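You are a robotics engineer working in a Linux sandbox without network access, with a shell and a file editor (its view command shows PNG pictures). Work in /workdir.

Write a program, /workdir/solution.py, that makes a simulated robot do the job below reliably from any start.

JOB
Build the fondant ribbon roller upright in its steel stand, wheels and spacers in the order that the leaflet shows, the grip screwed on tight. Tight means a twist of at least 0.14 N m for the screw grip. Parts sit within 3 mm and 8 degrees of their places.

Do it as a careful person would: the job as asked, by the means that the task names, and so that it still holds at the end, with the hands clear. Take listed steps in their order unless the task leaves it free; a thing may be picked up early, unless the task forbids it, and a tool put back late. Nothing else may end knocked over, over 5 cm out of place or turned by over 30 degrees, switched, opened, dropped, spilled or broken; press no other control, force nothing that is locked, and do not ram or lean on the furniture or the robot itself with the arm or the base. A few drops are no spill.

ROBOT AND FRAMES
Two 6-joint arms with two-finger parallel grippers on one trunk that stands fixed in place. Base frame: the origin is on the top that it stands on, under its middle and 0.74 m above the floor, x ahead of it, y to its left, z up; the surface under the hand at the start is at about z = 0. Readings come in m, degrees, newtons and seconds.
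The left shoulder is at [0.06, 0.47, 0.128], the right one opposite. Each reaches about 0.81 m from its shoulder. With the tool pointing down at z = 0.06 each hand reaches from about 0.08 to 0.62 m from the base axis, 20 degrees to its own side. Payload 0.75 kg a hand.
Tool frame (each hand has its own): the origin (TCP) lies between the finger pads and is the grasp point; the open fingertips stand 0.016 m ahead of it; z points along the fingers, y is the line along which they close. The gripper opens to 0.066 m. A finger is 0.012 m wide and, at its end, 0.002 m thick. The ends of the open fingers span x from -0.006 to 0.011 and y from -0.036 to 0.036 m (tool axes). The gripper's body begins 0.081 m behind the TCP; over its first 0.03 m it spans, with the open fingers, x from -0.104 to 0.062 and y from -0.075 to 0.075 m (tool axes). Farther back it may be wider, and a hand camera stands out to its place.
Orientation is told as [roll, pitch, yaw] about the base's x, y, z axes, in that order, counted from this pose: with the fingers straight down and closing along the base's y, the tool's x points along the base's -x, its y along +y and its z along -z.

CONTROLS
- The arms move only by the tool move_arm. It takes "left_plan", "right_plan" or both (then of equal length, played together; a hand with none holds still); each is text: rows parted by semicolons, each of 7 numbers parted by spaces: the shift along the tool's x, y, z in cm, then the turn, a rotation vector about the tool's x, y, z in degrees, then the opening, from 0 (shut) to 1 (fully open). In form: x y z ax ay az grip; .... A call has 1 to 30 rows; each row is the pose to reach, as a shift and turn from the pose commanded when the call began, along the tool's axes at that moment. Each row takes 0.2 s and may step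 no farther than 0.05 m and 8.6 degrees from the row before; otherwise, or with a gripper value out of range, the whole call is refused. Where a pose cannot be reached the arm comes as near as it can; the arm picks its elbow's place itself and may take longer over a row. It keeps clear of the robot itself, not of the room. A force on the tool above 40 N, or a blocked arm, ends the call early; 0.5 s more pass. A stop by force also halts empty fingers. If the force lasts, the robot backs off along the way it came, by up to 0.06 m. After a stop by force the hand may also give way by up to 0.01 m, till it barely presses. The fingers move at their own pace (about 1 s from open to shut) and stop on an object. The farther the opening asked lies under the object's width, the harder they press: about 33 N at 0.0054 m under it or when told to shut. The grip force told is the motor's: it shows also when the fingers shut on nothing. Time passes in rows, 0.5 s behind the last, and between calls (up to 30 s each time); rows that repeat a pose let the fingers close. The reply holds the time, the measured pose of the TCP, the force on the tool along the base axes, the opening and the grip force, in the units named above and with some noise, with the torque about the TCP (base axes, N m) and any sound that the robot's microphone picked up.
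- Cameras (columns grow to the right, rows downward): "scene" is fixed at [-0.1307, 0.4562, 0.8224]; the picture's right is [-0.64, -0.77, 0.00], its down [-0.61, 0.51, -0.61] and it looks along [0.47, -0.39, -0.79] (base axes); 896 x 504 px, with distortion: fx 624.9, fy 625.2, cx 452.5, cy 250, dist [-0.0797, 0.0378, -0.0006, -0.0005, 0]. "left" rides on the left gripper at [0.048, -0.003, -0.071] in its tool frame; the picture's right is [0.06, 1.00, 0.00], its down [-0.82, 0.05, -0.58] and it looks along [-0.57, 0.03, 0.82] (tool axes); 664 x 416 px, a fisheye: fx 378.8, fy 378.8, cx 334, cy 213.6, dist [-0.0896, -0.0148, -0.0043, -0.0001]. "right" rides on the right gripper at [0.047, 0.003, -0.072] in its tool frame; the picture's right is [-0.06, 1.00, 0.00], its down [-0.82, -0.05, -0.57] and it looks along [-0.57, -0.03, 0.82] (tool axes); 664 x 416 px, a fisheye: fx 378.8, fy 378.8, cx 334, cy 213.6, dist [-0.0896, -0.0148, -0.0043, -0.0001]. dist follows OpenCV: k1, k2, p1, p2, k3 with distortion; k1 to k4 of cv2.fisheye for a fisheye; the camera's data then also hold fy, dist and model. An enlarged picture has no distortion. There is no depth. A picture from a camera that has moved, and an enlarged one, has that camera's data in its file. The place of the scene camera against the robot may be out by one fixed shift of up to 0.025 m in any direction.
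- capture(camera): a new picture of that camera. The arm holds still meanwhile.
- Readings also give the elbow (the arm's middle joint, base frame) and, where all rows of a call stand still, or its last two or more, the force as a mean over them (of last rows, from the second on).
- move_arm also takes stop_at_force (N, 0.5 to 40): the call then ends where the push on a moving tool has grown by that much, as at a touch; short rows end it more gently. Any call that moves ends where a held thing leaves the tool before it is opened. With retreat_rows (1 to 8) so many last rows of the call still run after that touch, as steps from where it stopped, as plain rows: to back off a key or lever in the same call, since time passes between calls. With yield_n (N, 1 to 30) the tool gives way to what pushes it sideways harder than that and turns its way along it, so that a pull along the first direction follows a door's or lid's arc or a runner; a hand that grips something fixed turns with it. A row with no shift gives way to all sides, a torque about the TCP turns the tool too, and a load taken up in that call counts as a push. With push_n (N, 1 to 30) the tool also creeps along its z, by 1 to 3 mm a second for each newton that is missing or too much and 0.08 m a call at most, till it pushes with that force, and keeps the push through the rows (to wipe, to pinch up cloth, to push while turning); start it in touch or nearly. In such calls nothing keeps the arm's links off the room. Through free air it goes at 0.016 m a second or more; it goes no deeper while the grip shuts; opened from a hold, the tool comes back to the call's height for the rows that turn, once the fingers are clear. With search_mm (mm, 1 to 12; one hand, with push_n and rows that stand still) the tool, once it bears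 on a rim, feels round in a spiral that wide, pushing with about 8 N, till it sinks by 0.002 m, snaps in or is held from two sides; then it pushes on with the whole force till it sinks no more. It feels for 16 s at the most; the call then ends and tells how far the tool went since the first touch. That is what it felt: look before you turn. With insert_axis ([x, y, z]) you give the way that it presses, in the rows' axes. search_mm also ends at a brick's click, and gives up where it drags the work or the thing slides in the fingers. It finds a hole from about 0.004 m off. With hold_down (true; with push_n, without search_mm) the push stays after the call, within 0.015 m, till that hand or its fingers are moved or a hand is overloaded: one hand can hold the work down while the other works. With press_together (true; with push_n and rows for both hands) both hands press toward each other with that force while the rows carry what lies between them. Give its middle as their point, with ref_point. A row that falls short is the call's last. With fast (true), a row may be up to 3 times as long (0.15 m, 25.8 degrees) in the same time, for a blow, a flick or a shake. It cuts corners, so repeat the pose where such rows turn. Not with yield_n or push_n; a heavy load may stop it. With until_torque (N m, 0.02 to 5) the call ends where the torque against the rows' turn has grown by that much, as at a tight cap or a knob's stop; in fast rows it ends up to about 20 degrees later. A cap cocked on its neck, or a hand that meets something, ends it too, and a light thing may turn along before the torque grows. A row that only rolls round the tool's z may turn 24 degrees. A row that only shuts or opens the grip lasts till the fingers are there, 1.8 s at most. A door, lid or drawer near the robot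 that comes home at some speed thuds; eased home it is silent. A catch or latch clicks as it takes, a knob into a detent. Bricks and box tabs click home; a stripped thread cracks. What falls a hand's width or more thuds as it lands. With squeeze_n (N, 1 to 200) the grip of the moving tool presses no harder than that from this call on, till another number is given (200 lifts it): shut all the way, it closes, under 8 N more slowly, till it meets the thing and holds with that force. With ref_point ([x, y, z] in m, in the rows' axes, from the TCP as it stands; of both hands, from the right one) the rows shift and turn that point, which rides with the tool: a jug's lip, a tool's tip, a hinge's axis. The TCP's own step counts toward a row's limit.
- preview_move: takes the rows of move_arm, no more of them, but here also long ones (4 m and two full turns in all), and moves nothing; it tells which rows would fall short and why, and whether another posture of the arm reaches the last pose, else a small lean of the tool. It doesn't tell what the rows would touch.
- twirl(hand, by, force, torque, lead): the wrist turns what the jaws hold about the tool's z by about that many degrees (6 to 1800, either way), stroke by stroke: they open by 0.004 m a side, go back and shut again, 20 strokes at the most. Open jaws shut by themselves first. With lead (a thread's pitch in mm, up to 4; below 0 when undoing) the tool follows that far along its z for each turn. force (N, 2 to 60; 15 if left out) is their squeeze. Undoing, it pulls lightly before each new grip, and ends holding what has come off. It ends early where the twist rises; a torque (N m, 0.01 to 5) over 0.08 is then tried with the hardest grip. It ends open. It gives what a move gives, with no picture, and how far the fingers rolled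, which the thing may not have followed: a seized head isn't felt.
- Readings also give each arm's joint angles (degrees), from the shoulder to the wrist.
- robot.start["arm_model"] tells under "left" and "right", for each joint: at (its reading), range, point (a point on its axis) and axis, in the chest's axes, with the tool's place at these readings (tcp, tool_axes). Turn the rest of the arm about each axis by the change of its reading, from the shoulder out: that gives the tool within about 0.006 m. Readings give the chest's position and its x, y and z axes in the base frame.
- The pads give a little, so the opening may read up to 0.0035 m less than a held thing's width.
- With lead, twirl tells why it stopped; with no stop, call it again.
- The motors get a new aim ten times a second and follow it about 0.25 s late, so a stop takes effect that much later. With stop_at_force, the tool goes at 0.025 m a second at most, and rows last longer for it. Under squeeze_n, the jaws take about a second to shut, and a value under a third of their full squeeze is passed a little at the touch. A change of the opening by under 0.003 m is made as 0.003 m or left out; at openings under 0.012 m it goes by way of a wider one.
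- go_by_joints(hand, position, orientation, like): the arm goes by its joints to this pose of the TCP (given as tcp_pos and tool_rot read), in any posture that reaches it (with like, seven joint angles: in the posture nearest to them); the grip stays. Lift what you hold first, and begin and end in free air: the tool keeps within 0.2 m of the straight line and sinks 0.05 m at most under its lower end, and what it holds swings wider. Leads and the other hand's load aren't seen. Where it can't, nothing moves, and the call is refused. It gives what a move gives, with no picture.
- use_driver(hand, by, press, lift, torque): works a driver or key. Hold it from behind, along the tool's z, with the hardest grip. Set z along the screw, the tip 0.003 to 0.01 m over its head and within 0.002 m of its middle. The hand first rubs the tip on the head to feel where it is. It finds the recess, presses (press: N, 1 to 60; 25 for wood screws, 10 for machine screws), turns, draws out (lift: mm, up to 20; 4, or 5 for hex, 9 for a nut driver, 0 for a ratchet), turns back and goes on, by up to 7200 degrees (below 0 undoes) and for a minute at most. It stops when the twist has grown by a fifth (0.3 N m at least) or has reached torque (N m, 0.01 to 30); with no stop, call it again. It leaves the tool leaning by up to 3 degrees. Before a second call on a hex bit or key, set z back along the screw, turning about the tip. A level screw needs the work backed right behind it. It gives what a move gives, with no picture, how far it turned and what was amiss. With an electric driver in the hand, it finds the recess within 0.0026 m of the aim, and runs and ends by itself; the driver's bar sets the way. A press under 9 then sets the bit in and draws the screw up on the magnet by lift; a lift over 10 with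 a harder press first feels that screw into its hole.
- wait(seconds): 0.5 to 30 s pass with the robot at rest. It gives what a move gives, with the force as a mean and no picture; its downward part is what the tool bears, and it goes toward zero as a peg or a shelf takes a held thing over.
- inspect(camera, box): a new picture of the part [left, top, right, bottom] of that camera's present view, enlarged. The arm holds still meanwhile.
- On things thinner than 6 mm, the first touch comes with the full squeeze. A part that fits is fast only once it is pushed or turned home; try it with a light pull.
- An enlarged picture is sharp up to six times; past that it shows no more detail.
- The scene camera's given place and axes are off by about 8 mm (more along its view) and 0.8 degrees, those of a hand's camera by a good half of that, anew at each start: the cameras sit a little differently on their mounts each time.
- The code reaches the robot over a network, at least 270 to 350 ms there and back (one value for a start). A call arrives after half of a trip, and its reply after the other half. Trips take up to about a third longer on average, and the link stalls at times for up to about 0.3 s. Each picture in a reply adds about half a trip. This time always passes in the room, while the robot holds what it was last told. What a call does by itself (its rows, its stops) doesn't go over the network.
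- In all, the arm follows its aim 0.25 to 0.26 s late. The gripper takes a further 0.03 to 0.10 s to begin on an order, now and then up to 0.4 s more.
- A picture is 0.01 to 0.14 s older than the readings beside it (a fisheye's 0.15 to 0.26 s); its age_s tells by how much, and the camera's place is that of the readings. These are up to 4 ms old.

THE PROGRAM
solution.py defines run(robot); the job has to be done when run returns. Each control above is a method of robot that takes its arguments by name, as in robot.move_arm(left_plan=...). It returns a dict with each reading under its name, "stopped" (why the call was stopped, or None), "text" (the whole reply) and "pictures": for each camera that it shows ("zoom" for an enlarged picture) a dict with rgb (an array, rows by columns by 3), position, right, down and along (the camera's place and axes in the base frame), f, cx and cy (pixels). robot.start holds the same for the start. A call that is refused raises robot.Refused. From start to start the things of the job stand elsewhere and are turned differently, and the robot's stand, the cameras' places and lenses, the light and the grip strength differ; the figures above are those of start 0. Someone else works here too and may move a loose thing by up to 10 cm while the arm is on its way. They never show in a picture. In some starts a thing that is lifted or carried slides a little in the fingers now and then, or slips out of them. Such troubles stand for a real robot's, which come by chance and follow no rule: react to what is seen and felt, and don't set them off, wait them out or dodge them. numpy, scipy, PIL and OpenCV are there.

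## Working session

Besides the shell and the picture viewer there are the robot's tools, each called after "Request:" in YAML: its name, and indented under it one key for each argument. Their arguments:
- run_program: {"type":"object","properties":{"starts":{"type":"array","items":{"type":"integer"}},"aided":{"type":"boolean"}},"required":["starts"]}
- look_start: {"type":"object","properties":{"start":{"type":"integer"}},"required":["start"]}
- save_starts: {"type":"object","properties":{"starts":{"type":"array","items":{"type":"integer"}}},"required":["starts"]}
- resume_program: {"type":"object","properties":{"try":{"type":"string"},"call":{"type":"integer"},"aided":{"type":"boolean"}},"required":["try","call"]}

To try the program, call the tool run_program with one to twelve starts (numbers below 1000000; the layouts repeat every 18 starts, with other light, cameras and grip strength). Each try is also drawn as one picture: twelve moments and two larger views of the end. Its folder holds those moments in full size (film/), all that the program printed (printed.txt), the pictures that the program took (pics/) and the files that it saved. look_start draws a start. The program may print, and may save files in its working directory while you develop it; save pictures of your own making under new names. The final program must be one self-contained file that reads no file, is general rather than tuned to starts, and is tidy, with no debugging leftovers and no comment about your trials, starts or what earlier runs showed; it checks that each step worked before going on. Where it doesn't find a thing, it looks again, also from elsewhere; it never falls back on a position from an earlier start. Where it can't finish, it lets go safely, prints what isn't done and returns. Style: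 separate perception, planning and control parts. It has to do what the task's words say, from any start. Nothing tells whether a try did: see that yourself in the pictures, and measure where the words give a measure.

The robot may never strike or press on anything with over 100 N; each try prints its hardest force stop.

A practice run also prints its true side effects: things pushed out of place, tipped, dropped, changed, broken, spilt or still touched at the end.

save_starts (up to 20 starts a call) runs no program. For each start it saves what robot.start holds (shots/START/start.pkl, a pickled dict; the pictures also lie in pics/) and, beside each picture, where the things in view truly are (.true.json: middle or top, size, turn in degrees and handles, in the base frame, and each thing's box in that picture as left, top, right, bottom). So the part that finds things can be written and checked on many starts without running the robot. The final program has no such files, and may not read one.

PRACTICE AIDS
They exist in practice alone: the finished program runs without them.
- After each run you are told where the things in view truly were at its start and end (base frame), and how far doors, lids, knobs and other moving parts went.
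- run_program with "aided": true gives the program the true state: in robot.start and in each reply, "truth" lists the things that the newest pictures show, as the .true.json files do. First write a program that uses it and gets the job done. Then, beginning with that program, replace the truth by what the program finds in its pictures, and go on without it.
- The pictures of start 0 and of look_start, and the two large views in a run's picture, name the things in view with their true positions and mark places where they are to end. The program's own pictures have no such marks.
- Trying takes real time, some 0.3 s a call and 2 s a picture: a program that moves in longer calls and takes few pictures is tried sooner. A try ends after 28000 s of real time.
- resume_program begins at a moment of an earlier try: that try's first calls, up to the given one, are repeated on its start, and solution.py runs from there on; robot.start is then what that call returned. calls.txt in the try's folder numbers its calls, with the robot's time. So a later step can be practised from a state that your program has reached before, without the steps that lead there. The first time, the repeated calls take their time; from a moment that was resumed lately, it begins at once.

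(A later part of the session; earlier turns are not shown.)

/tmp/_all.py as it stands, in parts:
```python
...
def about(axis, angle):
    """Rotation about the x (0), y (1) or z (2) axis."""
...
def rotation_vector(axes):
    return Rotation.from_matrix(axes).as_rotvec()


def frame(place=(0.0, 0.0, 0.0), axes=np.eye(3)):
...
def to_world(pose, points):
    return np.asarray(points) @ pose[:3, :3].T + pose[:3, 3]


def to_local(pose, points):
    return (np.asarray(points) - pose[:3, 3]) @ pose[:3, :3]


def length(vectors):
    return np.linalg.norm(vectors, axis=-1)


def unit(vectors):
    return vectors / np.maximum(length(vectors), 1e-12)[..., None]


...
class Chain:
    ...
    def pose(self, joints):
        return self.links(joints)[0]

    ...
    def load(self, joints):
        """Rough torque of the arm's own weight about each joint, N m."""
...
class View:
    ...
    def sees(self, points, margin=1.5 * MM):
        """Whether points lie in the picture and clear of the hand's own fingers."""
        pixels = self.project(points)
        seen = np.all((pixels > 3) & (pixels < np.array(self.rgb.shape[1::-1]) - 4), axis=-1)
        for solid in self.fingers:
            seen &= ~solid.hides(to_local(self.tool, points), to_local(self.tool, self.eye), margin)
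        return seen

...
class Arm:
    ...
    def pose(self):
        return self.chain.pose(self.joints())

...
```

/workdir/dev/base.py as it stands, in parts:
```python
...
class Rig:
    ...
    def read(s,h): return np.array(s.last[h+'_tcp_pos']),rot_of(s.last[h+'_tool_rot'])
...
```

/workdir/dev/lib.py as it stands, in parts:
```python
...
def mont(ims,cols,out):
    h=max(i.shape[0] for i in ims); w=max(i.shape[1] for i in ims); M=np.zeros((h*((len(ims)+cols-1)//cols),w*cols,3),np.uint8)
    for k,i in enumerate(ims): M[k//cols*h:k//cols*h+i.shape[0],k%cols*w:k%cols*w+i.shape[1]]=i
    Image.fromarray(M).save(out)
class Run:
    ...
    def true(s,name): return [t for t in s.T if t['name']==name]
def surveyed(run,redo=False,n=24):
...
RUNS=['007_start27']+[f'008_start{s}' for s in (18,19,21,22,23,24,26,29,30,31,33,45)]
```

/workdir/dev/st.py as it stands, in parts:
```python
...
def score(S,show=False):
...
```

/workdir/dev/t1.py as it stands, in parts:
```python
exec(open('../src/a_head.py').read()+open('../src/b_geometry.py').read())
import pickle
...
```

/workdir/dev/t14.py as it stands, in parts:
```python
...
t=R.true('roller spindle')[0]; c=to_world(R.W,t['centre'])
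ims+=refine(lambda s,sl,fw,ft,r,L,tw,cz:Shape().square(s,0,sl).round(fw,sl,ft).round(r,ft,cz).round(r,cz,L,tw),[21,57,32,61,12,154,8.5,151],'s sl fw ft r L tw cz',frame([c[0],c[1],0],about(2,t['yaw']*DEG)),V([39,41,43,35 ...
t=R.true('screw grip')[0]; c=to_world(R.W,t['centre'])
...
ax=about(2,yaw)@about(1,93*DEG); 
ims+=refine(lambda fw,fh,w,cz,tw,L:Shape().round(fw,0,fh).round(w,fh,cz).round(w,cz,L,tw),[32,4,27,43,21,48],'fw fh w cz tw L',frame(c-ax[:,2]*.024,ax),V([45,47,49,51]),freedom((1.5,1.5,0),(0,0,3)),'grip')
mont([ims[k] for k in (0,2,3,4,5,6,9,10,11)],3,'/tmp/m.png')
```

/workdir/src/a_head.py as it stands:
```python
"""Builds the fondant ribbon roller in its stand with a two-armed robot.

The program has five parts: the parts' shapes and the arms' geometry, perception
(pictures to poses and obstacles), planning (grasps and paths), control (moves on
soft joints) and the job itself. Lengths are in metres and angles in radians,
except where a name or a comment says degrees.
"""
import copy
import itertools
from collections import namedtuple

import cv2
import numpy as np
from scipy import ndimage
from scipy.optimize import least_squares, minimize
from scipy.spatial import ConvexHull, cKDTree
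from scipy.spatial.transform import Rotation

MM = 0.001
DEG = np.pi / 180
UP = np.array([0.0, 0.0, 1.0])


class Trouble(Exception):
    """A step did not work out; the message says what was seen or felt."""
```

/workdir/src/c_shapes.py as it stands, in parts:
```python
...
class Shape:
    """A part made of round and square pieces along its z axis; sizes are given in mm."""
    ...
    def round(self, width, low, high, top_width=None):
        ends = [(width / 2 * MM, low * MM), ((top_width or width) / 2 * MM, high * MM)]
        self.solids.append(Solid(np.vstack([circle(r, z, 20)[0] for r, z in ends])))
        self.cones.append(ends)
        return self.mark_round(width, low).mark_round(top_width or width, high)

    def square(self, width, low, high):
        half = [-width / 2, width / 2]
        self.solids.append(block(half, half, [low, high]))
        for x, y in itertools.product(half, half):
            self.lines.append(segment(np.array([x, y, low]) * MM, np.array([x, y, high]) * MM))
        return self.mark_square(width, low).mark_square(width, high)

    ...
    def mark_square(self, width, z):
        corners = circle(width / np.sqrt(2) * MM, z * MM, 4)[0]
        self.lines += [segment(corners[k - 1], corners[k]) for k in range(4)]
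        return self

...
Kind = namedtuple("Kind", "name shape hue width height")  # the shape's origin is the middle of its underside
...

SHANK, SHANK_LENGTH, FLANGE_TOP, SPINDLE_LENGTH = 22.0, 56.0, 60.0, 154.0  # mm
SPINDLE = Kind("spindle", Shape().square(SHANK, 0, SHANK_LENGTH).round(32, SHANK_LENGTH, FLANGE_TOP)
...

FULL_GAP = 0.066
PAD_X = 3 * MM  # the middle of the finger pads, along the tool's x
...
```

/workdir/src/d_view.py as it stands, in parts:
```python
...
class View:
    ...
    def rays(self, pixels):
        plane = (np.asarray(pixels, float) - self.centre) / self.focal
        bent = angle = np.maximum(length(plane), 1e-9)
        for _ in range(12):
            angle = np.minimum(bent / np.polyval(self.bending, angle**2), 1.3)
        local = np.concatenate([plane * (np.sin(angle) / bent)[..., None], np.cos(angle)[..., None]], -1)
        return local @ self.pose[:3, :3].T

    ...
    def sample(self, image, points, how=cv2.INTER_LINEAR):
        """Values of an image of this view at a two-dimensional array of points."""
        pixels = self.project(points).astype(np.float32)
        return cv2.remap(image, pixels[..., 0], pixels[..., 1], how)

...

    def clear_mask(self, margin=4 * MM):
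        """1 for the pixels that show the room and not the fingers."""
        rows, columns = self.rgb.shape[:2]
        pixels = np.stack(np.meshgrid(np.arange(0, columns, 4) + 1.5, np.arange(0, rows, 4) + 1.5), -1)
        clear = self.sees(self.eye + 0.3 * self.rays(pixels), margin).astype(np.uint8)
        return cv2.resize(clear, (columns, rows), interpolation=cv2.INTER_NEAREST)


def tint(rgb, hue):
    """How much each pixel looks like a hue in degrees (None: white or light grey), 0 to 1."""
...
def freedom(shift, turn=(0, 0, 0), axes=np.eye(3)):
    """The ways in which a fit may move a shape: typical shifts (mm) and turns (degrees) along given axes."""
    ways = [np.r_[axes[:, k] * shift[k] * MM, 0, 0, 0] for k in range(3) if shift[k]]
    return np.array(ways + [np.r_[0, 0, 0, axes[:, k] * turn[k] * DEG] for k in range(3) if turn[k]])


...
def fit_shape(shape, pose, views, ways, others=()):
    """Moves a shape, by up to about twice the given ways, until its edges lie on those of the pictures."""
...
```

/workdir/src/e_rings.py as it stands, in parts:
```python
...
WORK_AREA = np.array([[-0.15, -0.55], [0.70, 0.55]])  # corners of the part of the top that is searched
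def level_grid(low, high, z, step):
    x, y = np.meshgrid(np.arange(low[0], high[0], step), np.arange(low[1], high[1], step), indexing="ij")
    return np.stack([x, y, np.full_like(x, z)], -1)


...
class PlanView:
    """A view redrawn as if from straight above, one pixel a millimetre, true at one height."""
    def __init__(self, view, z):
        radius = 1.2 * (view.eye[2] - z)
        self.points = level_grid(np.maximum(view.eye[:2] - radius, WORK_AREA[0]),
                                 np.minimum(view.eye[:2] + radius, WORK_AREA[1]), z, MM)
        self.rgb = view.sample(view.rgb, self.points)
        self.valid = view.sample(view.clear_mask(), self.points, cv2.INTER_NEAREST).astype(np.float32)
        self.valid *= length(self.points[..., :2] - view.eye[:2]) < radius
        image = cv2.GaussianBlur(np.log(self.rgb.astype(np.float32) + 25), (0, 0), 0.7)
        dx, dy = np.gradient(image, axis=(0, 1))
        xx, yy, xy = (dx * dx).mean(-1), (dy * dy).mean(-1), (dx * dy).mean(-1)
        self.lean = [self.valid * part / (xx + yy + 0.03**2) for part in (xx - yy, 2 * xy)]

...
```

View /tmp/m.png

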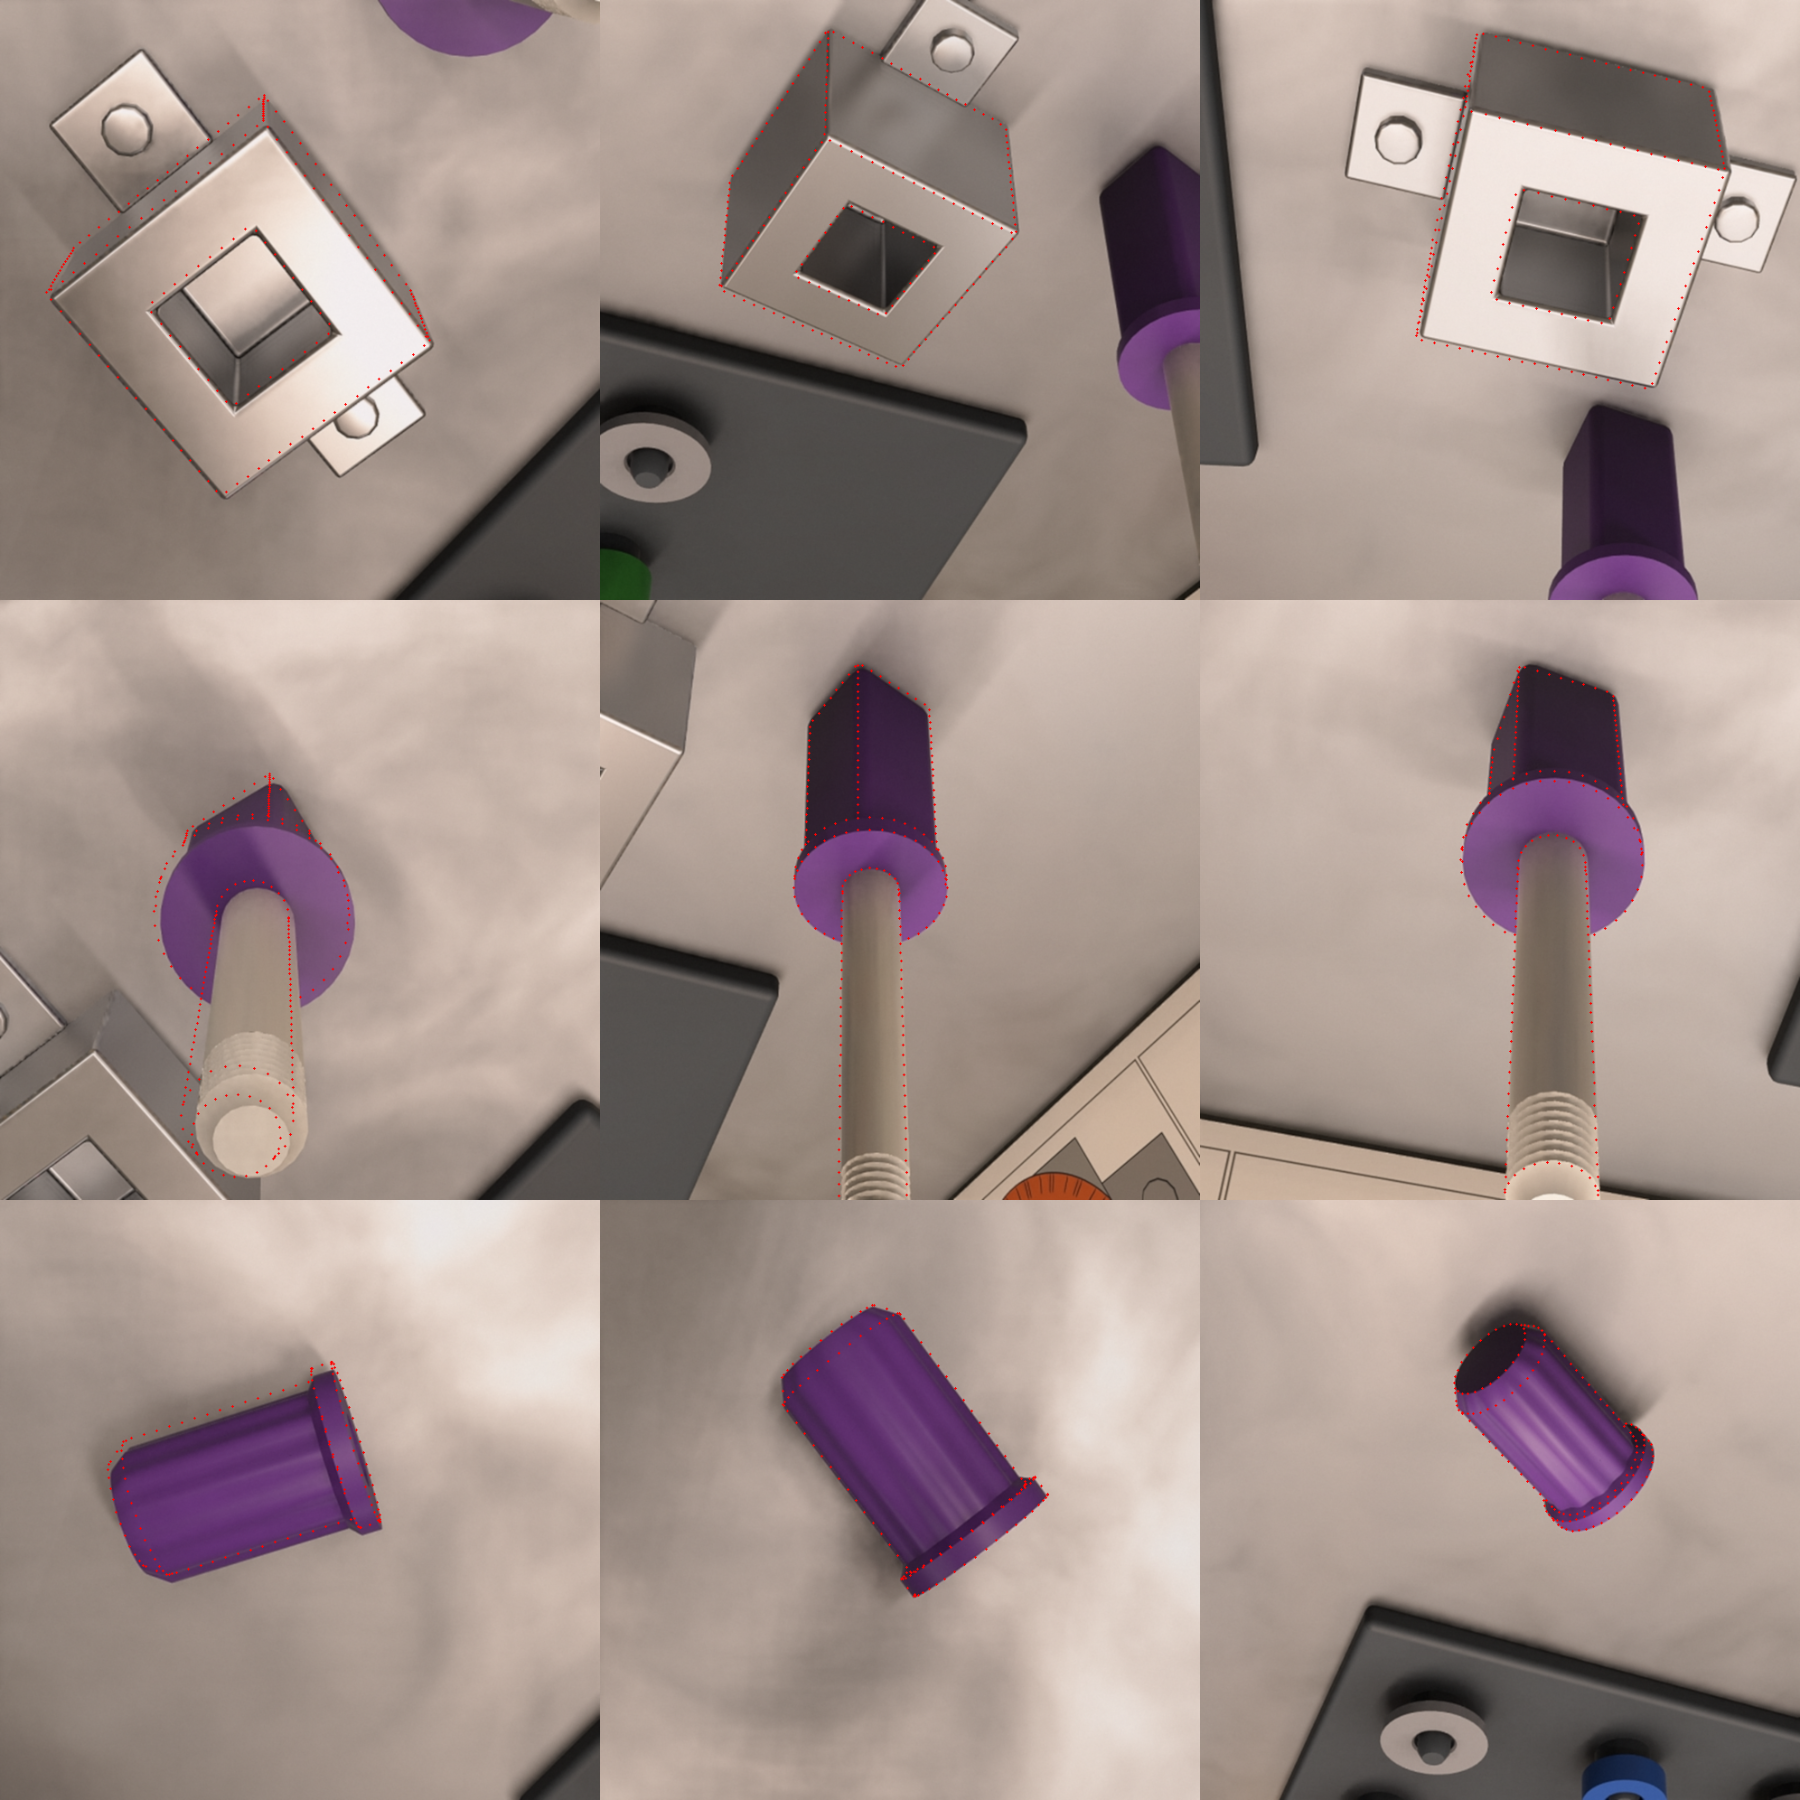

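```bash
cd /workdir && export OMP_NUM_THREADS=1 OPENBLAS_NUM_THREADS=1 && sed -i 's/\[21,57,32,61,12,154,8.5,151\]/[21.1,57.1,32.1,61.2,12.1,154.1,8.6,151.8]/; s/\[32,4,27,43,21,48\]/[32.1,4.1,27.1,43.2,21.1,48.1]/' dev/t14.py && python dev/t14.py 2>&1 | tail -22
```

```text
{'w': 48.94, 'h': 40.94, 's': 24.27} [[305.17 118.42   0.09]
 [305.3  119.43  -0.18]
 [304.36 120.74   0.54]
 [304.42 120.26  -0.46]] [[ 1. -0.  0.]
 [ 0.  1.  0.]
 [ 0.  0.  1.]]
spindle support 0.32842466570693546 [372.1 148.9   0. ]
{'s': 20.88, 'sl': 58.01, 'fw': 32.0, 'ft': 61.99, 'r': 11.95, 'L': 154.64, 'tw': 8.23, 'cz': 150.37} [[371.93 146.89  -0.38]
 [372.26 148.18  -0.12]
 [371.21 148.68   0.56]
 [372.57 148.56  -0.19]
 [371.71 148.82   0.12]] [[-0.07  1.    0.  ]
 [-1.   -0.07  0.  ]
 [ 0.    0.    1.  ]]
155.06018020169785
grip support 0.2487991378025029 [153.11 101.04  16.26]
{'fw': 32.0, 'fh': 4.02, 'w': 27.7, 'cz': 43.04, 'tw': 21.81, 'L': 47.21} [[152.2   99.52  16.38]
 [153.15 100.96  15.86]
 [153.64 100.65  16.55]
 [152.66 101.94  16.23]] [[ 0.05 -0.34 -0.94]
 [-0.02 -0.94  0.34]
 [-1.    0.   -0.05]]
```

```bash
cd /workdir && cat dev/st.py | head -60; export OMP_NUM_THREADS=1 OPENBLAS_NUM_THREADS=1; cat > /tmp/a.py <<'E'
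import json,glob
for s in range(18):
    T={}
    for f in glob.glob(f'/workdir/shots/{s}/pics/*.true.json'):
        d=json.load(open(f)); d=d['things'] if isinstance(d,dict) else d
        for t in d:
            if t['name'] in('roller spindle','screw grip'): T[t['name']]=t
    print(s,*[(t['centre'],t['yaw'],t['tilt']) for k,t in sorted(T.items())])
E
python /tmp/a.py
```

```text
exec(open('lib.py').read())
st=pickle.load(open('/workdir/shots/0/start.pkl','rb')); pic=st['pictures']['left']
mount=inverse(readpose(st,'left'))@picture_pose(pic)
names=[k.name for k in RINGS]; lay=[]; s=None
for l in open('/workdir/truths.txt'):
    if l.startswith('---'): lay.append([]); continue
    n=l.split('[')[0].strip()
    if n in names: lay[-1].append(eval('['+l.split('[')[1])[:2]+[.02])
lay=[np.array(l) for l in lay if len(l)==11]; print(len(lay)); lay=[lay[k] for k in np.argsort([l[:,1].mean() for l in lay])][::3]
print([l.mean(0)[:2] for l in lay])
C=Chain([.06,.47,.128]); cal=Calibration(C,mount); V=View(pic,cal,.066); mask=V.clear_mask()
SIGHT=np.array([-np.sin(27*DEG),0,np.cos(27*DEG)])
def stations(S,F):
    out=[]
    for dx,dy,yaw,tilt,side in S:
        aim=F+[dx,dy,0]; R=tool_axes(yaw*DEG,tilt*DEG,side*DEG); d=R@SIGHT
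        p=aim-d*(0.33/max(-d[2],.6))-R@mount[:3,3]; p[2]=max(p[2],.245); p[0]=min(p[0],.42)
        for k in range(30):
            P=np.array([frame(p+R[:,1]*s,R) for s in (-.022,.022)]); q=C.joints(P)
            if C.allowed(q).all() and (q[:,2]>30*DEG).all() and np.hypot(*p[:2])>.2: out+=list(q); break
            p[:2]+=unit(np.array([.25,.42])-p[:2])*.012
    return np.array(out)
def pix(q,P):
    cam=cal.tool(q)@cal.true_mount(); loc=np.einsum('vni,vij->vnj',P[None]-cam[:,None,:3,3],cam[:,:3,:3]); return V.lens(loc),cam[:,:3,3]
def vis(q,P,m=0,ang=1.2):
    u,eye=pix(q,P); ok=(u>3).all(-1)&(u<[660,412]).all(-1); ui=np.clip(u.astype(int),0,[663,415])
    return ok&(cv2.erode(mask,np.ones((m,m),np.uint8)) if m else mask)[ui[...,1],ui[...,0]].astype(bool)&(length(P[None,:,:2]-eye[:,None,:2])<ang*eye[:,None,2])
tips=np.array([[.01,.034,.016],[.01,-.034,.016]])
def score(S,show=False):
    tot=[];cov=[]
    for l in lay:
        F=l.mean(0); seen=[]; G=level_grid([-.06,F[1]-.32],[.56,F[1]+.32],.05,.03).reshape(-1,3); cnt=0
        for sg in (1,-1):
            m=[1,sg,1]; P=l*m; cal.errors[:]=0; q=stations(S,F*m)
            if len(q)<4: return 99
            v=vis(q,P,25); cnt=cnt+vis(q,G*m,0,1.5)[::2].sum(0)
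            W=C.joints(np.array([frame(p+UP*z,tool_axes(y*DEG,10*DEG)) for p in P[np.argsort(-P[:,1])[:7:2]] for z,y in ((.01,-60),(.01,10),(.15,-30))])); W=W[C.allowed(W)]
            if not len(W): continue
            def f(x):
                cal.errors=x[:18]*cal.SPREAD; u,_=pix(q,P+np.c_[x[18:].reshape(-1,2),np.zeros(11)]*MM)
                T=cal.tool(W); T2=cal.tool(W)@cal.true_mount()
                return np.r_[u[v].ravel()/.4,V.lens(to_local(cal.true_mount(),tips)).ravel()/1.],np.c_[T[:,:3,3]/MM-np.r_[x[18:].reshape(-1,2).mean(0),0],T[:,:2,2]/DEG].ravel()
            a0,b0=f(np.zeros(40)); J=[f(e*1e-3) for e in np.eye(40)]; A=np.array([(a-a0)*1e3 for a,b in J]).T; B=np.array([(b-b0)*1e3 for a,b in J]).T
            Cv=np.linalg.inv(A.T@A+np.diag([1]*18+[1e-2]*22)); tot.append(np.sqrt(np.einsum('ij,jk,ik->i',B,Cv,B).reshape(-1,5).mean(0)))
        k=np.hypot(G[:,0],G[:,1])>.12; cov.append([np.mean(cnt[k]<n) for n in (1,2,3)])
    tot=np.array(tot); cov=np.mean(cov,0)
    if show: print(tot.mean(0),tot.max(0),cov)
    return length(tot).mean()+3*cov[0]+2*cov[1]+cov[2]
S=np.array([[0,.12,-60,-20,0],[0,-.1,-70,0,15],[.1,.05,0,-10,-15],[-.15,.1,-140,-10,15],[0,0,20,-25,25],[0,-.05,-60,15,-10]],float)
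best=score(S,True); rng=np.random.default_rng(int(sys.argv[1])); t=time.time()
lo=[-.3,-.25,-170,-35,-25]; hi=[.2,.25,70,20,25]
while time.time()-t<200:
    T=S.copy(); k=rng.integers(len(S)); T[k]=np.clip(T[k]+rng.normal(size=5)*[.05,.05,25,10,10]*(rng.random(5)<.6),lo,hi); s=score(T)
    if s<best: best,S=s,T
print(best,S.round(2).tolist()); score(S,True)
0 ([0.469, 0.339, 0.077], 161.0, 0) ([0.306, -0.006, 0.015], -103.0, 93)
1 ([0.118, 0.201, 0.077], -136.0, 0) ([0.494, 0.074, 0.015], 29.0, 94)
2 ([0.196, 0.143, 0.077], -33.0, 0) ([0.447, 0.034, 0.015], 124.0, 93)
3 ([0.185, 0.041, 0.077], 27.0, 0) ([0.338, -0.161, 0.019], -42.0, 108)
4 ([0.411, 0.125, 0.077], -84.0, 0) ([0.502, 0.057, 0.015], 111.0, 93)
5 ([0.172, 0.276, 0.077], -5.0, 0) ([0.305, 0.093, 0.015], 157.0, 94)
6 ([0.433, 0.098, 0.016], -174.0, 90) ([0.359, 0.141, 0.015], 137.0, 93)
7 ([0.24, 0.082, 0.077], -28.0, 0) ([0.45, 0.153, 0.015], 66.0, 94)
8 ([-0.037, 0.19, 0.018], -30.0, 85) ([0.385, -0.186, 0.015], -113.0, 93)
9 ([0.365, 0.149, 0.077], -97.0, 0) ([0.123, 0.11, 0.015], -129.0, 93)
10 ([0.349, 0.086, 0.077], 38.0, 0) ([0.211, 0.159, 0.015], 95.0, 93)
11 ([0.279, -0.092, 0.077], -77.0, 0) ([0.182, -0.275, 0.015], -162.0, 93)
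12 ([0.428, 0.024, 0.087], -158.0, 0) ([0.432, -0.085, 0.015], -155.0, 93)
13 ([0.433, 0.104, 0.087], 11.0, 0) ([0.135, -0.252, 0.015], 164.0, 93)
14 ([0.295, 0.175, 0.077], -150.0, 0) ([0.16, 0.013, 0.015], -136.0, 93)
15 ([0.194, -0.004, 0.077], 97.0, 0) ([0.348, -0.227, 0.015], -115.0, 93)
16 ([0.507, 0.141, 0.077], 1.0, 0) ([0.449, 0.097, 0.015], 136.0, 93)
17 ([0.393, 0.032, 0.077], 64.0, 0) ([0.231, 0.09, 0.015], -154.0, 93)
```

```bash
cd /workdir && export OMP_NUM_THREADS=1 OPENBLAS_NUM_THREADS=1 && python - <<'E'
import re
p='src/c_shapes.py'; s=open(p).read()
a=s.index('SHANK, SHANK_LENGTH'); b=s.index('FULL_GAP =')
s=s[:a].rstrip()+'''

PURPLE = 280
SPINDLE = Kind("spindle", Shape().square(20.9, 0, 58).round(32, 58, 62).round(12, 62, 150.2).round(12, 150.2, 154, 8.2),
               PURPLE, 32 * MM, 154 * MM)
GRIP = Kind("screw grip", Shape().round(32, 0, 4).round(27.7, 4, 43).round(27.7, 43, 47.3, 21.8), PURPLE, 32 * MM, 48 * MM)
STAND = Kind("stand", Shape().square(48.8, 0, 40.5).mark_square(24.2, 40.5), None, 48.8 * MM, 40.5 * MM)
FLANGE_TOP = 62 * MM  # on the spindle, above the end of its shank
BOARD_TOP = 10 * MM

'''+s[b:]
open(p,'w').write(s)
p='src/d_view.py'; s=open(p).read()
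s=s.replace('''    def clear_mask(self, margin=4 * MM):
''','''    @functools.cached_property
    def clear_mask(self):
''').replace("self.rays(pixels), margin).astype","self.rays(pixels), 4 * MM).astype")
open(p,'w').write(s)
p='src/e_rings.py'; s=open(p).read(); s=s.replace('view.clear_mask()','view.clear_mask'); open(p,'w').write(s)
p='src/a_head.py'; s=open(p).read(); s=s.replace('import itertools','import functools\nimport itertools'); open(p,'w').write(s)
E
cat > src/g_parts.py <<'E'
# ----------------------------------------------------------------------------
# Perception: finding the stand, the spindle and the screw grip
# ----------------------------------------------------------------------------


def peaks(score, apart, least):
    """Indices of the local maxima of a map, best first."""
    found = np.argwhere((score == ndimage.maximum_filter(score, apart)) & (score > least))
    return [tuple(index) for index in found[np.argsort(-score[tuple(found.T)])]]


def square_outline(width, yaw):
    """Filters for PlanView.lean that answer to the edges of a square (width in mm)."""
    span = np.arange(-int(width), int(width) + 1)
    x, y = np.meshgrid(span, span, indexing="ij")
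    u, v = np.abs(x * np.cos(yaw) + y * np.sin(yaw)), np.abs(y * np.cos(yaw) - x * np.sin(yaw))
    band = np.clip(1.7 - np.abs(np.maximum(u, v) - width / 2), 0, 1)
    weight = band * np.sign(u - v) / band.sum()
    return [(weight * twist(2 * yaw)).astype(np.float32) for twist in (np.cos, np.sin)]


def find_stand(views):
    """The stand's pose, from the two squares that its top shows in all views at once; or None."""
    grid = level_grid(*WORK_AREA, STAND.height, MM)
    lean, count = np.zeros((2,) + grid.shape[:2], np.float32), np.ones(grid.shape[:2], np.float32)
    for view in views:
        plan = PlanView(view, STAND.height)
        lean[:, plan.window[0], plan.window[1]] += plan.lean
        count[plan.window] += plan.valid
    yaws = np.arange(-45, 45, 5) * DEG
    scores = np.array([np.prod([np.maximum(sum(cv2.filter2D(part / count, -1, kernel)
                                               for part, kernel in zip(lean, square_outline(width, yaw))), 0)
                                for width in (STAND.width / MM, 23.5)], 0) for yaw in yaws])
    fits = [fit_shape(STAND.shape, frame(grid[index] * [1, 1, 0], about(2, yaws[scores[:, index[0], index[1]].argmax()])),
                      views, freedom((1.5, 1.5, 0), (0, 0, 2))) for index in peaks(scores.max(0), 31, 0.03)[:3]]
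    best = max(fits, key=lambda fit: fit.support, default=None)
    return best.pose if best and best.support > 0.4 else None


class Patch:
    """The purple that a view shows round a place, redrawn on a card that faces the camera, one pixel a millimetre."""

    HALF = 50

    def __init__(self, view, place):
        self.eye, self.range, along = view.eye, length(place - view.eye), unit(place - view.eye)
        right = unit(np.cross(view.pose[:3, 1], along))
        self.axes = np.c_[right, np.cross(along, right), along]
        span = np.arange(-self.HALF, self.HALF + 1) * MM
        points = place + span[None, :, None] * right + span[:, None, None] * self.axes[:, 1]
        self.valid = view.sample(view.clear_mask, points, cv2.INTER_NEAREST).astype(np.float32)
        self.purple = view.sample(view.purple, points) * self.valid

    def overlap(self, solids, pose):
        """The purple area within the outline of the solids, and that outline's whole area."""
        mask = np.zeros(self.valid.shape, np.float32)
        for solid in solids:
            local = (to_world(pose, solid.corners) - self.eye) @ self.axes
            pixels = local[:, :2] / np.maximum(local[:, 2:], 0.01) * self.range / MM + self.HALF
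            cv2.fillConvexPoly(mask, cv2.convexHull(np.int32(pixels * 16)), 1.0, shift=4)
        return np.vdot(mask, self.purple), np.vdot(mask, self.valid)


# The ways in which the purple parts come to rest: the lean of the part's z axis, and the height of its purple middle.
PURPLE_MIDDLE = {SPINDLE.name: 31 * MM, GRIP.name: 24 * MM}
RESTS = [(SPINDLE, 0, 31 * MM), (SPINDLE, 0, 41 * MM), (SPINDLE, 88 * DEG, 15 * MM),
         (GRIP, 93 * DEG, 15 * MM), (GRIP, 0, 24 * MM), (GRIP, np.pi, 24 * MM)]

Match = namedtuple("Match", "kind pose gain share")  # gain: purple explained less other colour covered; share: of the outline


def match_outline(kind, lean, place, patches):
    """The pose near a resting pose in which a purple part's outline best covers the purple of the patches."""
    solids = kind.shape.solids[:2] if kind is SPINDLE else kind.shape.solids
    lying = 0 < lean < np.pi

    def pose_of(values):
        axes = about(2, values[0] * 15 * DEG) @ about(1, lean + lying * values[4] * 5 * DEG)
        return frame(place + values[1:4] * [5 * MM, 5 * MM, lying * 2 * MM], axes) @ frame(-UP * PURPLE_MIDDLE[kind.name])

    def areas(values):
        return np.mean([patch.overlap(solids, pose_of(values)) for patch in patches], 0)

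    def loss(values):
        purple, whole = areas(values)
        return whole - 2 * purple + 4 * np.sum(values[3:]**2)

    turns = np.arange(0, 24, 2) if lying else np.arange(0, 6, 2) if kind is SPINDLE else [0]
    starts = sorted((np.array([turn, 0, 0, 0, 0.0]) for turn in turns), key=loss)[:1]
    starts += [starts[0] + [12, 0, 0, 0, 0]] * int(lying)
    best = min((minimize(loss, start, method="Nelder-Mead", options=dict(
        initial_simplex=np.vstack([start, start + np.eye(5)]), xatol=0.1, fatol=2, maxfev=150)) for start in starts),
        key=lambda result: result.fun)
    purple, whole = areas(best.x)
    return Match(kind, pose_of(best.x), -best.fun, purple / max(whole, 1))


def purple_matches(views, low, high):
    """For each purple spot between two corners of the top, the part and pose that explain it best."""
    matches = []
    for kind, lean, height in RESTS:
        grid = level_grid(low, high, height, 3 * MM)
        valid = np.array([view.sample(view.clear_mask, grid, cv2.INTER_NEAREST) for view in views], np.float32)
        purple = np.array([view.sample(view.purple, grid) for view in views]) * valid
        votes = ndimage.gaussian_filter(purple.sum(0) / (valid.sum(0) + 0.3), 2.5)
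        for index in peaks(votes, 13, 0.35)[:4]:
            showing = [view for view, seen in zip(views, purple) if seen[index] > 0.5]
            chosen = showing[::-1][::len(showing) // 6 + 1]
            if chosen:
                matches.append(match_outline(kind, lean, grid[index], [Patch(view, grid[index]) for view in chosen]))
    return matches
E
python - <<'E'
p='/workdir/src/e_rings.py'; s=open(p).read()
s=s.replace('''        self.points = level_grid(np.maximum(view.eye[:2] - radius, WORK_AREA[0]),
                                 np.minimum(view.eye[:2] + radius, WORK_AREA[1]), z, MM)
''','''        low, high = (np.rint((np.clip(view.eye[:2] + reach, *WORK_AREA) - WORK_AREA[0]) / MM).astype(int) for reach in (-radius, radius))
        self.window = slice(low[0], high[0]), slice(low[1], high[1])
        self.points = level_grid(*WORK_AREA, z, MM)[self.window]
''')
open(p,'w').write(s)
p='/workdir/src/d_view.py'; s=open(p).read()
s=s.replace('''    @functools.cached_property
    def clear_mask''','''    @functools.cached_property
    def purple(self):
        return tint(self.rgb, PURPLE)

    @functools.cached_property
    def clear_mask''')
open(p,'w').write(s)
E
cat > dev/t15.py <<'E'
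exec(open('/workdir/dev/lib.py').read())
for run in RUNS[int(sys.argv[1])::2]:
    R=surveyed(run); t=time.time(); P=find_stand(R.views); t1=time.time()
    f=fit_shape(STAND.shape,P,R.views,freedom((1,1,0),(0,0,1)))
    print(run,'stand',to_local(R.W,P[:3,3])*1000,round(rotation_vector(P[:3,:3])[2]/DEG-R.th/DEG,2),round(f.support,2),f'{t1-t:.1f}s')
    M=purple_matches(R.views,*WORK_AREA); print(f'  {time.time()-t1:.1f}s', [(t['centre'],t['yaw'],t['tilt']) for n in('roller spindle','screw grip') for t in R.true(n)])
    for m in sorted(M,key=lambda m:-m.gain): print('    ',m.kind.name,to_local(R.W,to_world(m.pose,UP*m.kind.height/2))*1000,m.pose[:3,2],int(m.gain),round(m.share,2))
E
(python dev/t15.py 0 > /tmp/o0 2>&1 & python dev/t15.py 1 > /tmp/o1 2>&1; wait); head -45 /tmp/o0; grep stand /tmp/o0 /tmp/o1
```

```text
007_start27 stand [297.8  119.62   0.  ] -0.13 0.59 8.5s
  3.9s [([0.365, 0.149, 0.077], -97.0, 0), ([0.123, 0.11, 0.015], -129.0, 93)]
     screw grip [122.83 108.85  16.51] [-0.91  0.42 -0.03] 945 0.84
     spindle [169.12  82.04  20.65] [ 0.86 -0.5   0.08] 594 0.69
     screw grip [529.11  43.19  19.2 ] [ 0.63  0.54 -0.55] 541 0.81
     spindle [501.53  19.24  47.52] [-0.59 -0.56  0.58] 481 0.78
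     spindle [123.97 112.24  87.  ] [0. 0. 1.] 351 0.7
     spindle [366.48 148.94  77.  ] [0. 0. 1.] 300 0.61
     screw grip [368.48 151.06  24.  ] [ 0.  0. -1.] 274 0.61
     screw grip [127.53 107.52  24.  ] [0. 0. 1.] 270 0.61
     screw grip [512.53  30.66  24.  ] [ 0.  0. -1.] 249 0.59
     screw grip [128.33 107.2   24.  ] [ 0.  0. -1.] 235 0.59
     spindle [365.01 147.4   87.  ] [0. 0. 1.] 132 0.55
     screw grip [368.73 151.66  24.  ] [0. 0. 1.] 131 0.55
     spindle [122.68 112.35  77.  ] [0. 0. 1.] 82 0.53
     spindle [509.63  29.38  77.  ] [0. 0. 1.] 46 0.51
     screw grip [516.87  35.33  24.  ] [0. 0. 1.] 33 0.51
     screw grip [369.62 148.14  22.48] [-0.44 -0.89 -0.1 ] -4 0.52
     spindle [509.39  29.27  87.  ] [0. 0. 1.] -42 0.49
     spindle [379.84 184.61  35.25] [0.28 0.91 0.29] -227 0.46
008_start19 stand [347.83  70.05   0.  ] 0.05 0.61 7.8s
  3.9s [([0.118, 0.201, 0.077], -136.0, 0), ([0.494, 0.074, 0.015], 29.0, 94)]
     screw grip [494.21  74.59  15.3 ] [ 0.73 -0.68 -0.07] 951 0.84
     spindle [117.31 202.16  77.  ] [0. 0. 1.] 694 0.73
     spindle [550.77 -54.37  39.33] [-0.88 -0.28  0.39] 679 0.86
     screw grip [588.95 -43.19  20.43] [ 0.89  0.34 -0.32] 670 0.84
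     screw grip [115.73 202.47  24.  ] [ 0.  0. -1.] 663 0.76
     screw grip [569.24 -48.23  24.  ] [ 0.  0. -1.] 581 0.71
     screw grip [114.97 204.19  24.  ] [0. 0. 1.] 541 0.72
     spindle [457.05 112.67  23.4 ] [-0.7   0.69  0.17] 541 0.66
     screw grip [579.75 -45.8   24.  ] [0. 0. 1.] 524 0.7
     screw grip [110.96 210.84  16.79] [ 0.63 -0.77 -0.1 ] 524 0.72
     spindle [ 83.87 257.41  23.1 ] [-0.52  0.85  0.1 ] 477 0.68
     spindle [119.4 200.4  87. ] [0. 0. 1.] 465 0.65
     screw grip [489.68  79.15  24.  ] [0. 0. 1.] 435 0.69
     screw grip [486.5   80.06  24.  ] [ 0.  0. -1.] 356 0.65
     spindle [562.48 -48.54  77.  ] [0. 0. 1.] 230 0.57
     spindle [565.56 -48.26  87.  ] [0. 0. 1.] 161 0.55
     spindle [487.01  80.5   77.  ] [0. 0. 1.] 125 0.54
     spindle [484.49  81.08  87.  ] [0. 0. 1.] 50 0.52
008_start22 stand [347.76 120.05   0.  ] -0.15 0.64 8.8s
  4.4s [([0.411, 0.125, 0.077], -84.0, 0), ([0.502, 0.057, 0.015], 111.0, 93)]
     screw grip [504.46  56.91  15.42] [-0.99 -0.05 -0.14] 936 0.84
     spindle [468.08  57.52  15.23] [-1.    0.02 -0.01] 625 0.69
     spindle [547.32  11.6   40.69] [-0.87 -0.35  0.34] 512 0.77
/tmp/o0:007_start27 stand [297.8  119.62   0.  ] -0.13 0.59 8.5s
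/tmp/o0:008_start19 stand [347.83  70.05   0.  ] 0.05 0.61 7.8s
/tmp/o0:008_start22 stand [347.76 120.05   0.  ] -0.15 0.64 8.8s
/tmp/o0:008_start24 stand [297.88 119.7    0.  ] 0.13 0.53 7.6s
/tmp/o0:008_start29 stand [ 347.88 -129.75    0.  ] 0.23 0.57 9.0s
/tmp/o0:008_start31 stand [298.   -29.97   0.  ] 0.25 0.57 8.4s
/tmp/o0:008_start45 stand [297.86 119.54   0.  ] -0.24 0.62 7.3s
/tmp/o1:008_start18 stand [297.87  69.96   0.  ] -0.21 0.64 8.5s
/tmp/o1:008_start21 stand [347.81  69.64   0.  ] 0.2 0.57 7.7s
/tmp/o1:008_start23 stand [347.77  70.27   0.  ] 0.03 0.61 8.2s
/tmp/o1:008_start26 stand [297.81  19.82   0.  ] 0.2 0.62 8.3s
/tmp/o1:008_start30 stand [297.94 -29.85   0.  ] -0.05 0.64 8.9s
/tmp/o1:008_start33 stand [298.14  20.05   0.  ] 0.2 0.6 8.0s
```

```bash
cd /workdir && export OMP_NUM_THREADS=1 OPENBLAS_NUM_THREADS=1 && cat > dev/t16.py <<'E'
exec(open('/workdir/dev/lib.py').read())
rows=[]
for run in RUNS:
    R=surveyed(run); T=R.true('roller spindle')
    if not T: print(run,'none'); continue
    c=to_world(R.W,T[0]['centre']); c[2]=.03; ims=[]
    vs=[v for v in R.views if v.sees(c)]; vs=vs[::max(1,len(vs)//6)][:6]
    for v in vs:
        p=Patch(v,c); span=np.arange(-50,51)*MM; pts=c+span[None,:,None]*p.axes[:,0]+span[:,None,None]*p.axes[:,1]
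        ims+=[v.sample(v.rgb,pts),np.uint8(np.dstack([p.purple*255]*2+[(1-p.valid)*200+p.purple*55]))]
    ims+=[ims[0]*0]*(12-len(ims)); rows+=ims
mont(rows,12,'/tmp/m.png')
E
python dev/t16.py
```

```text
(no output)
```

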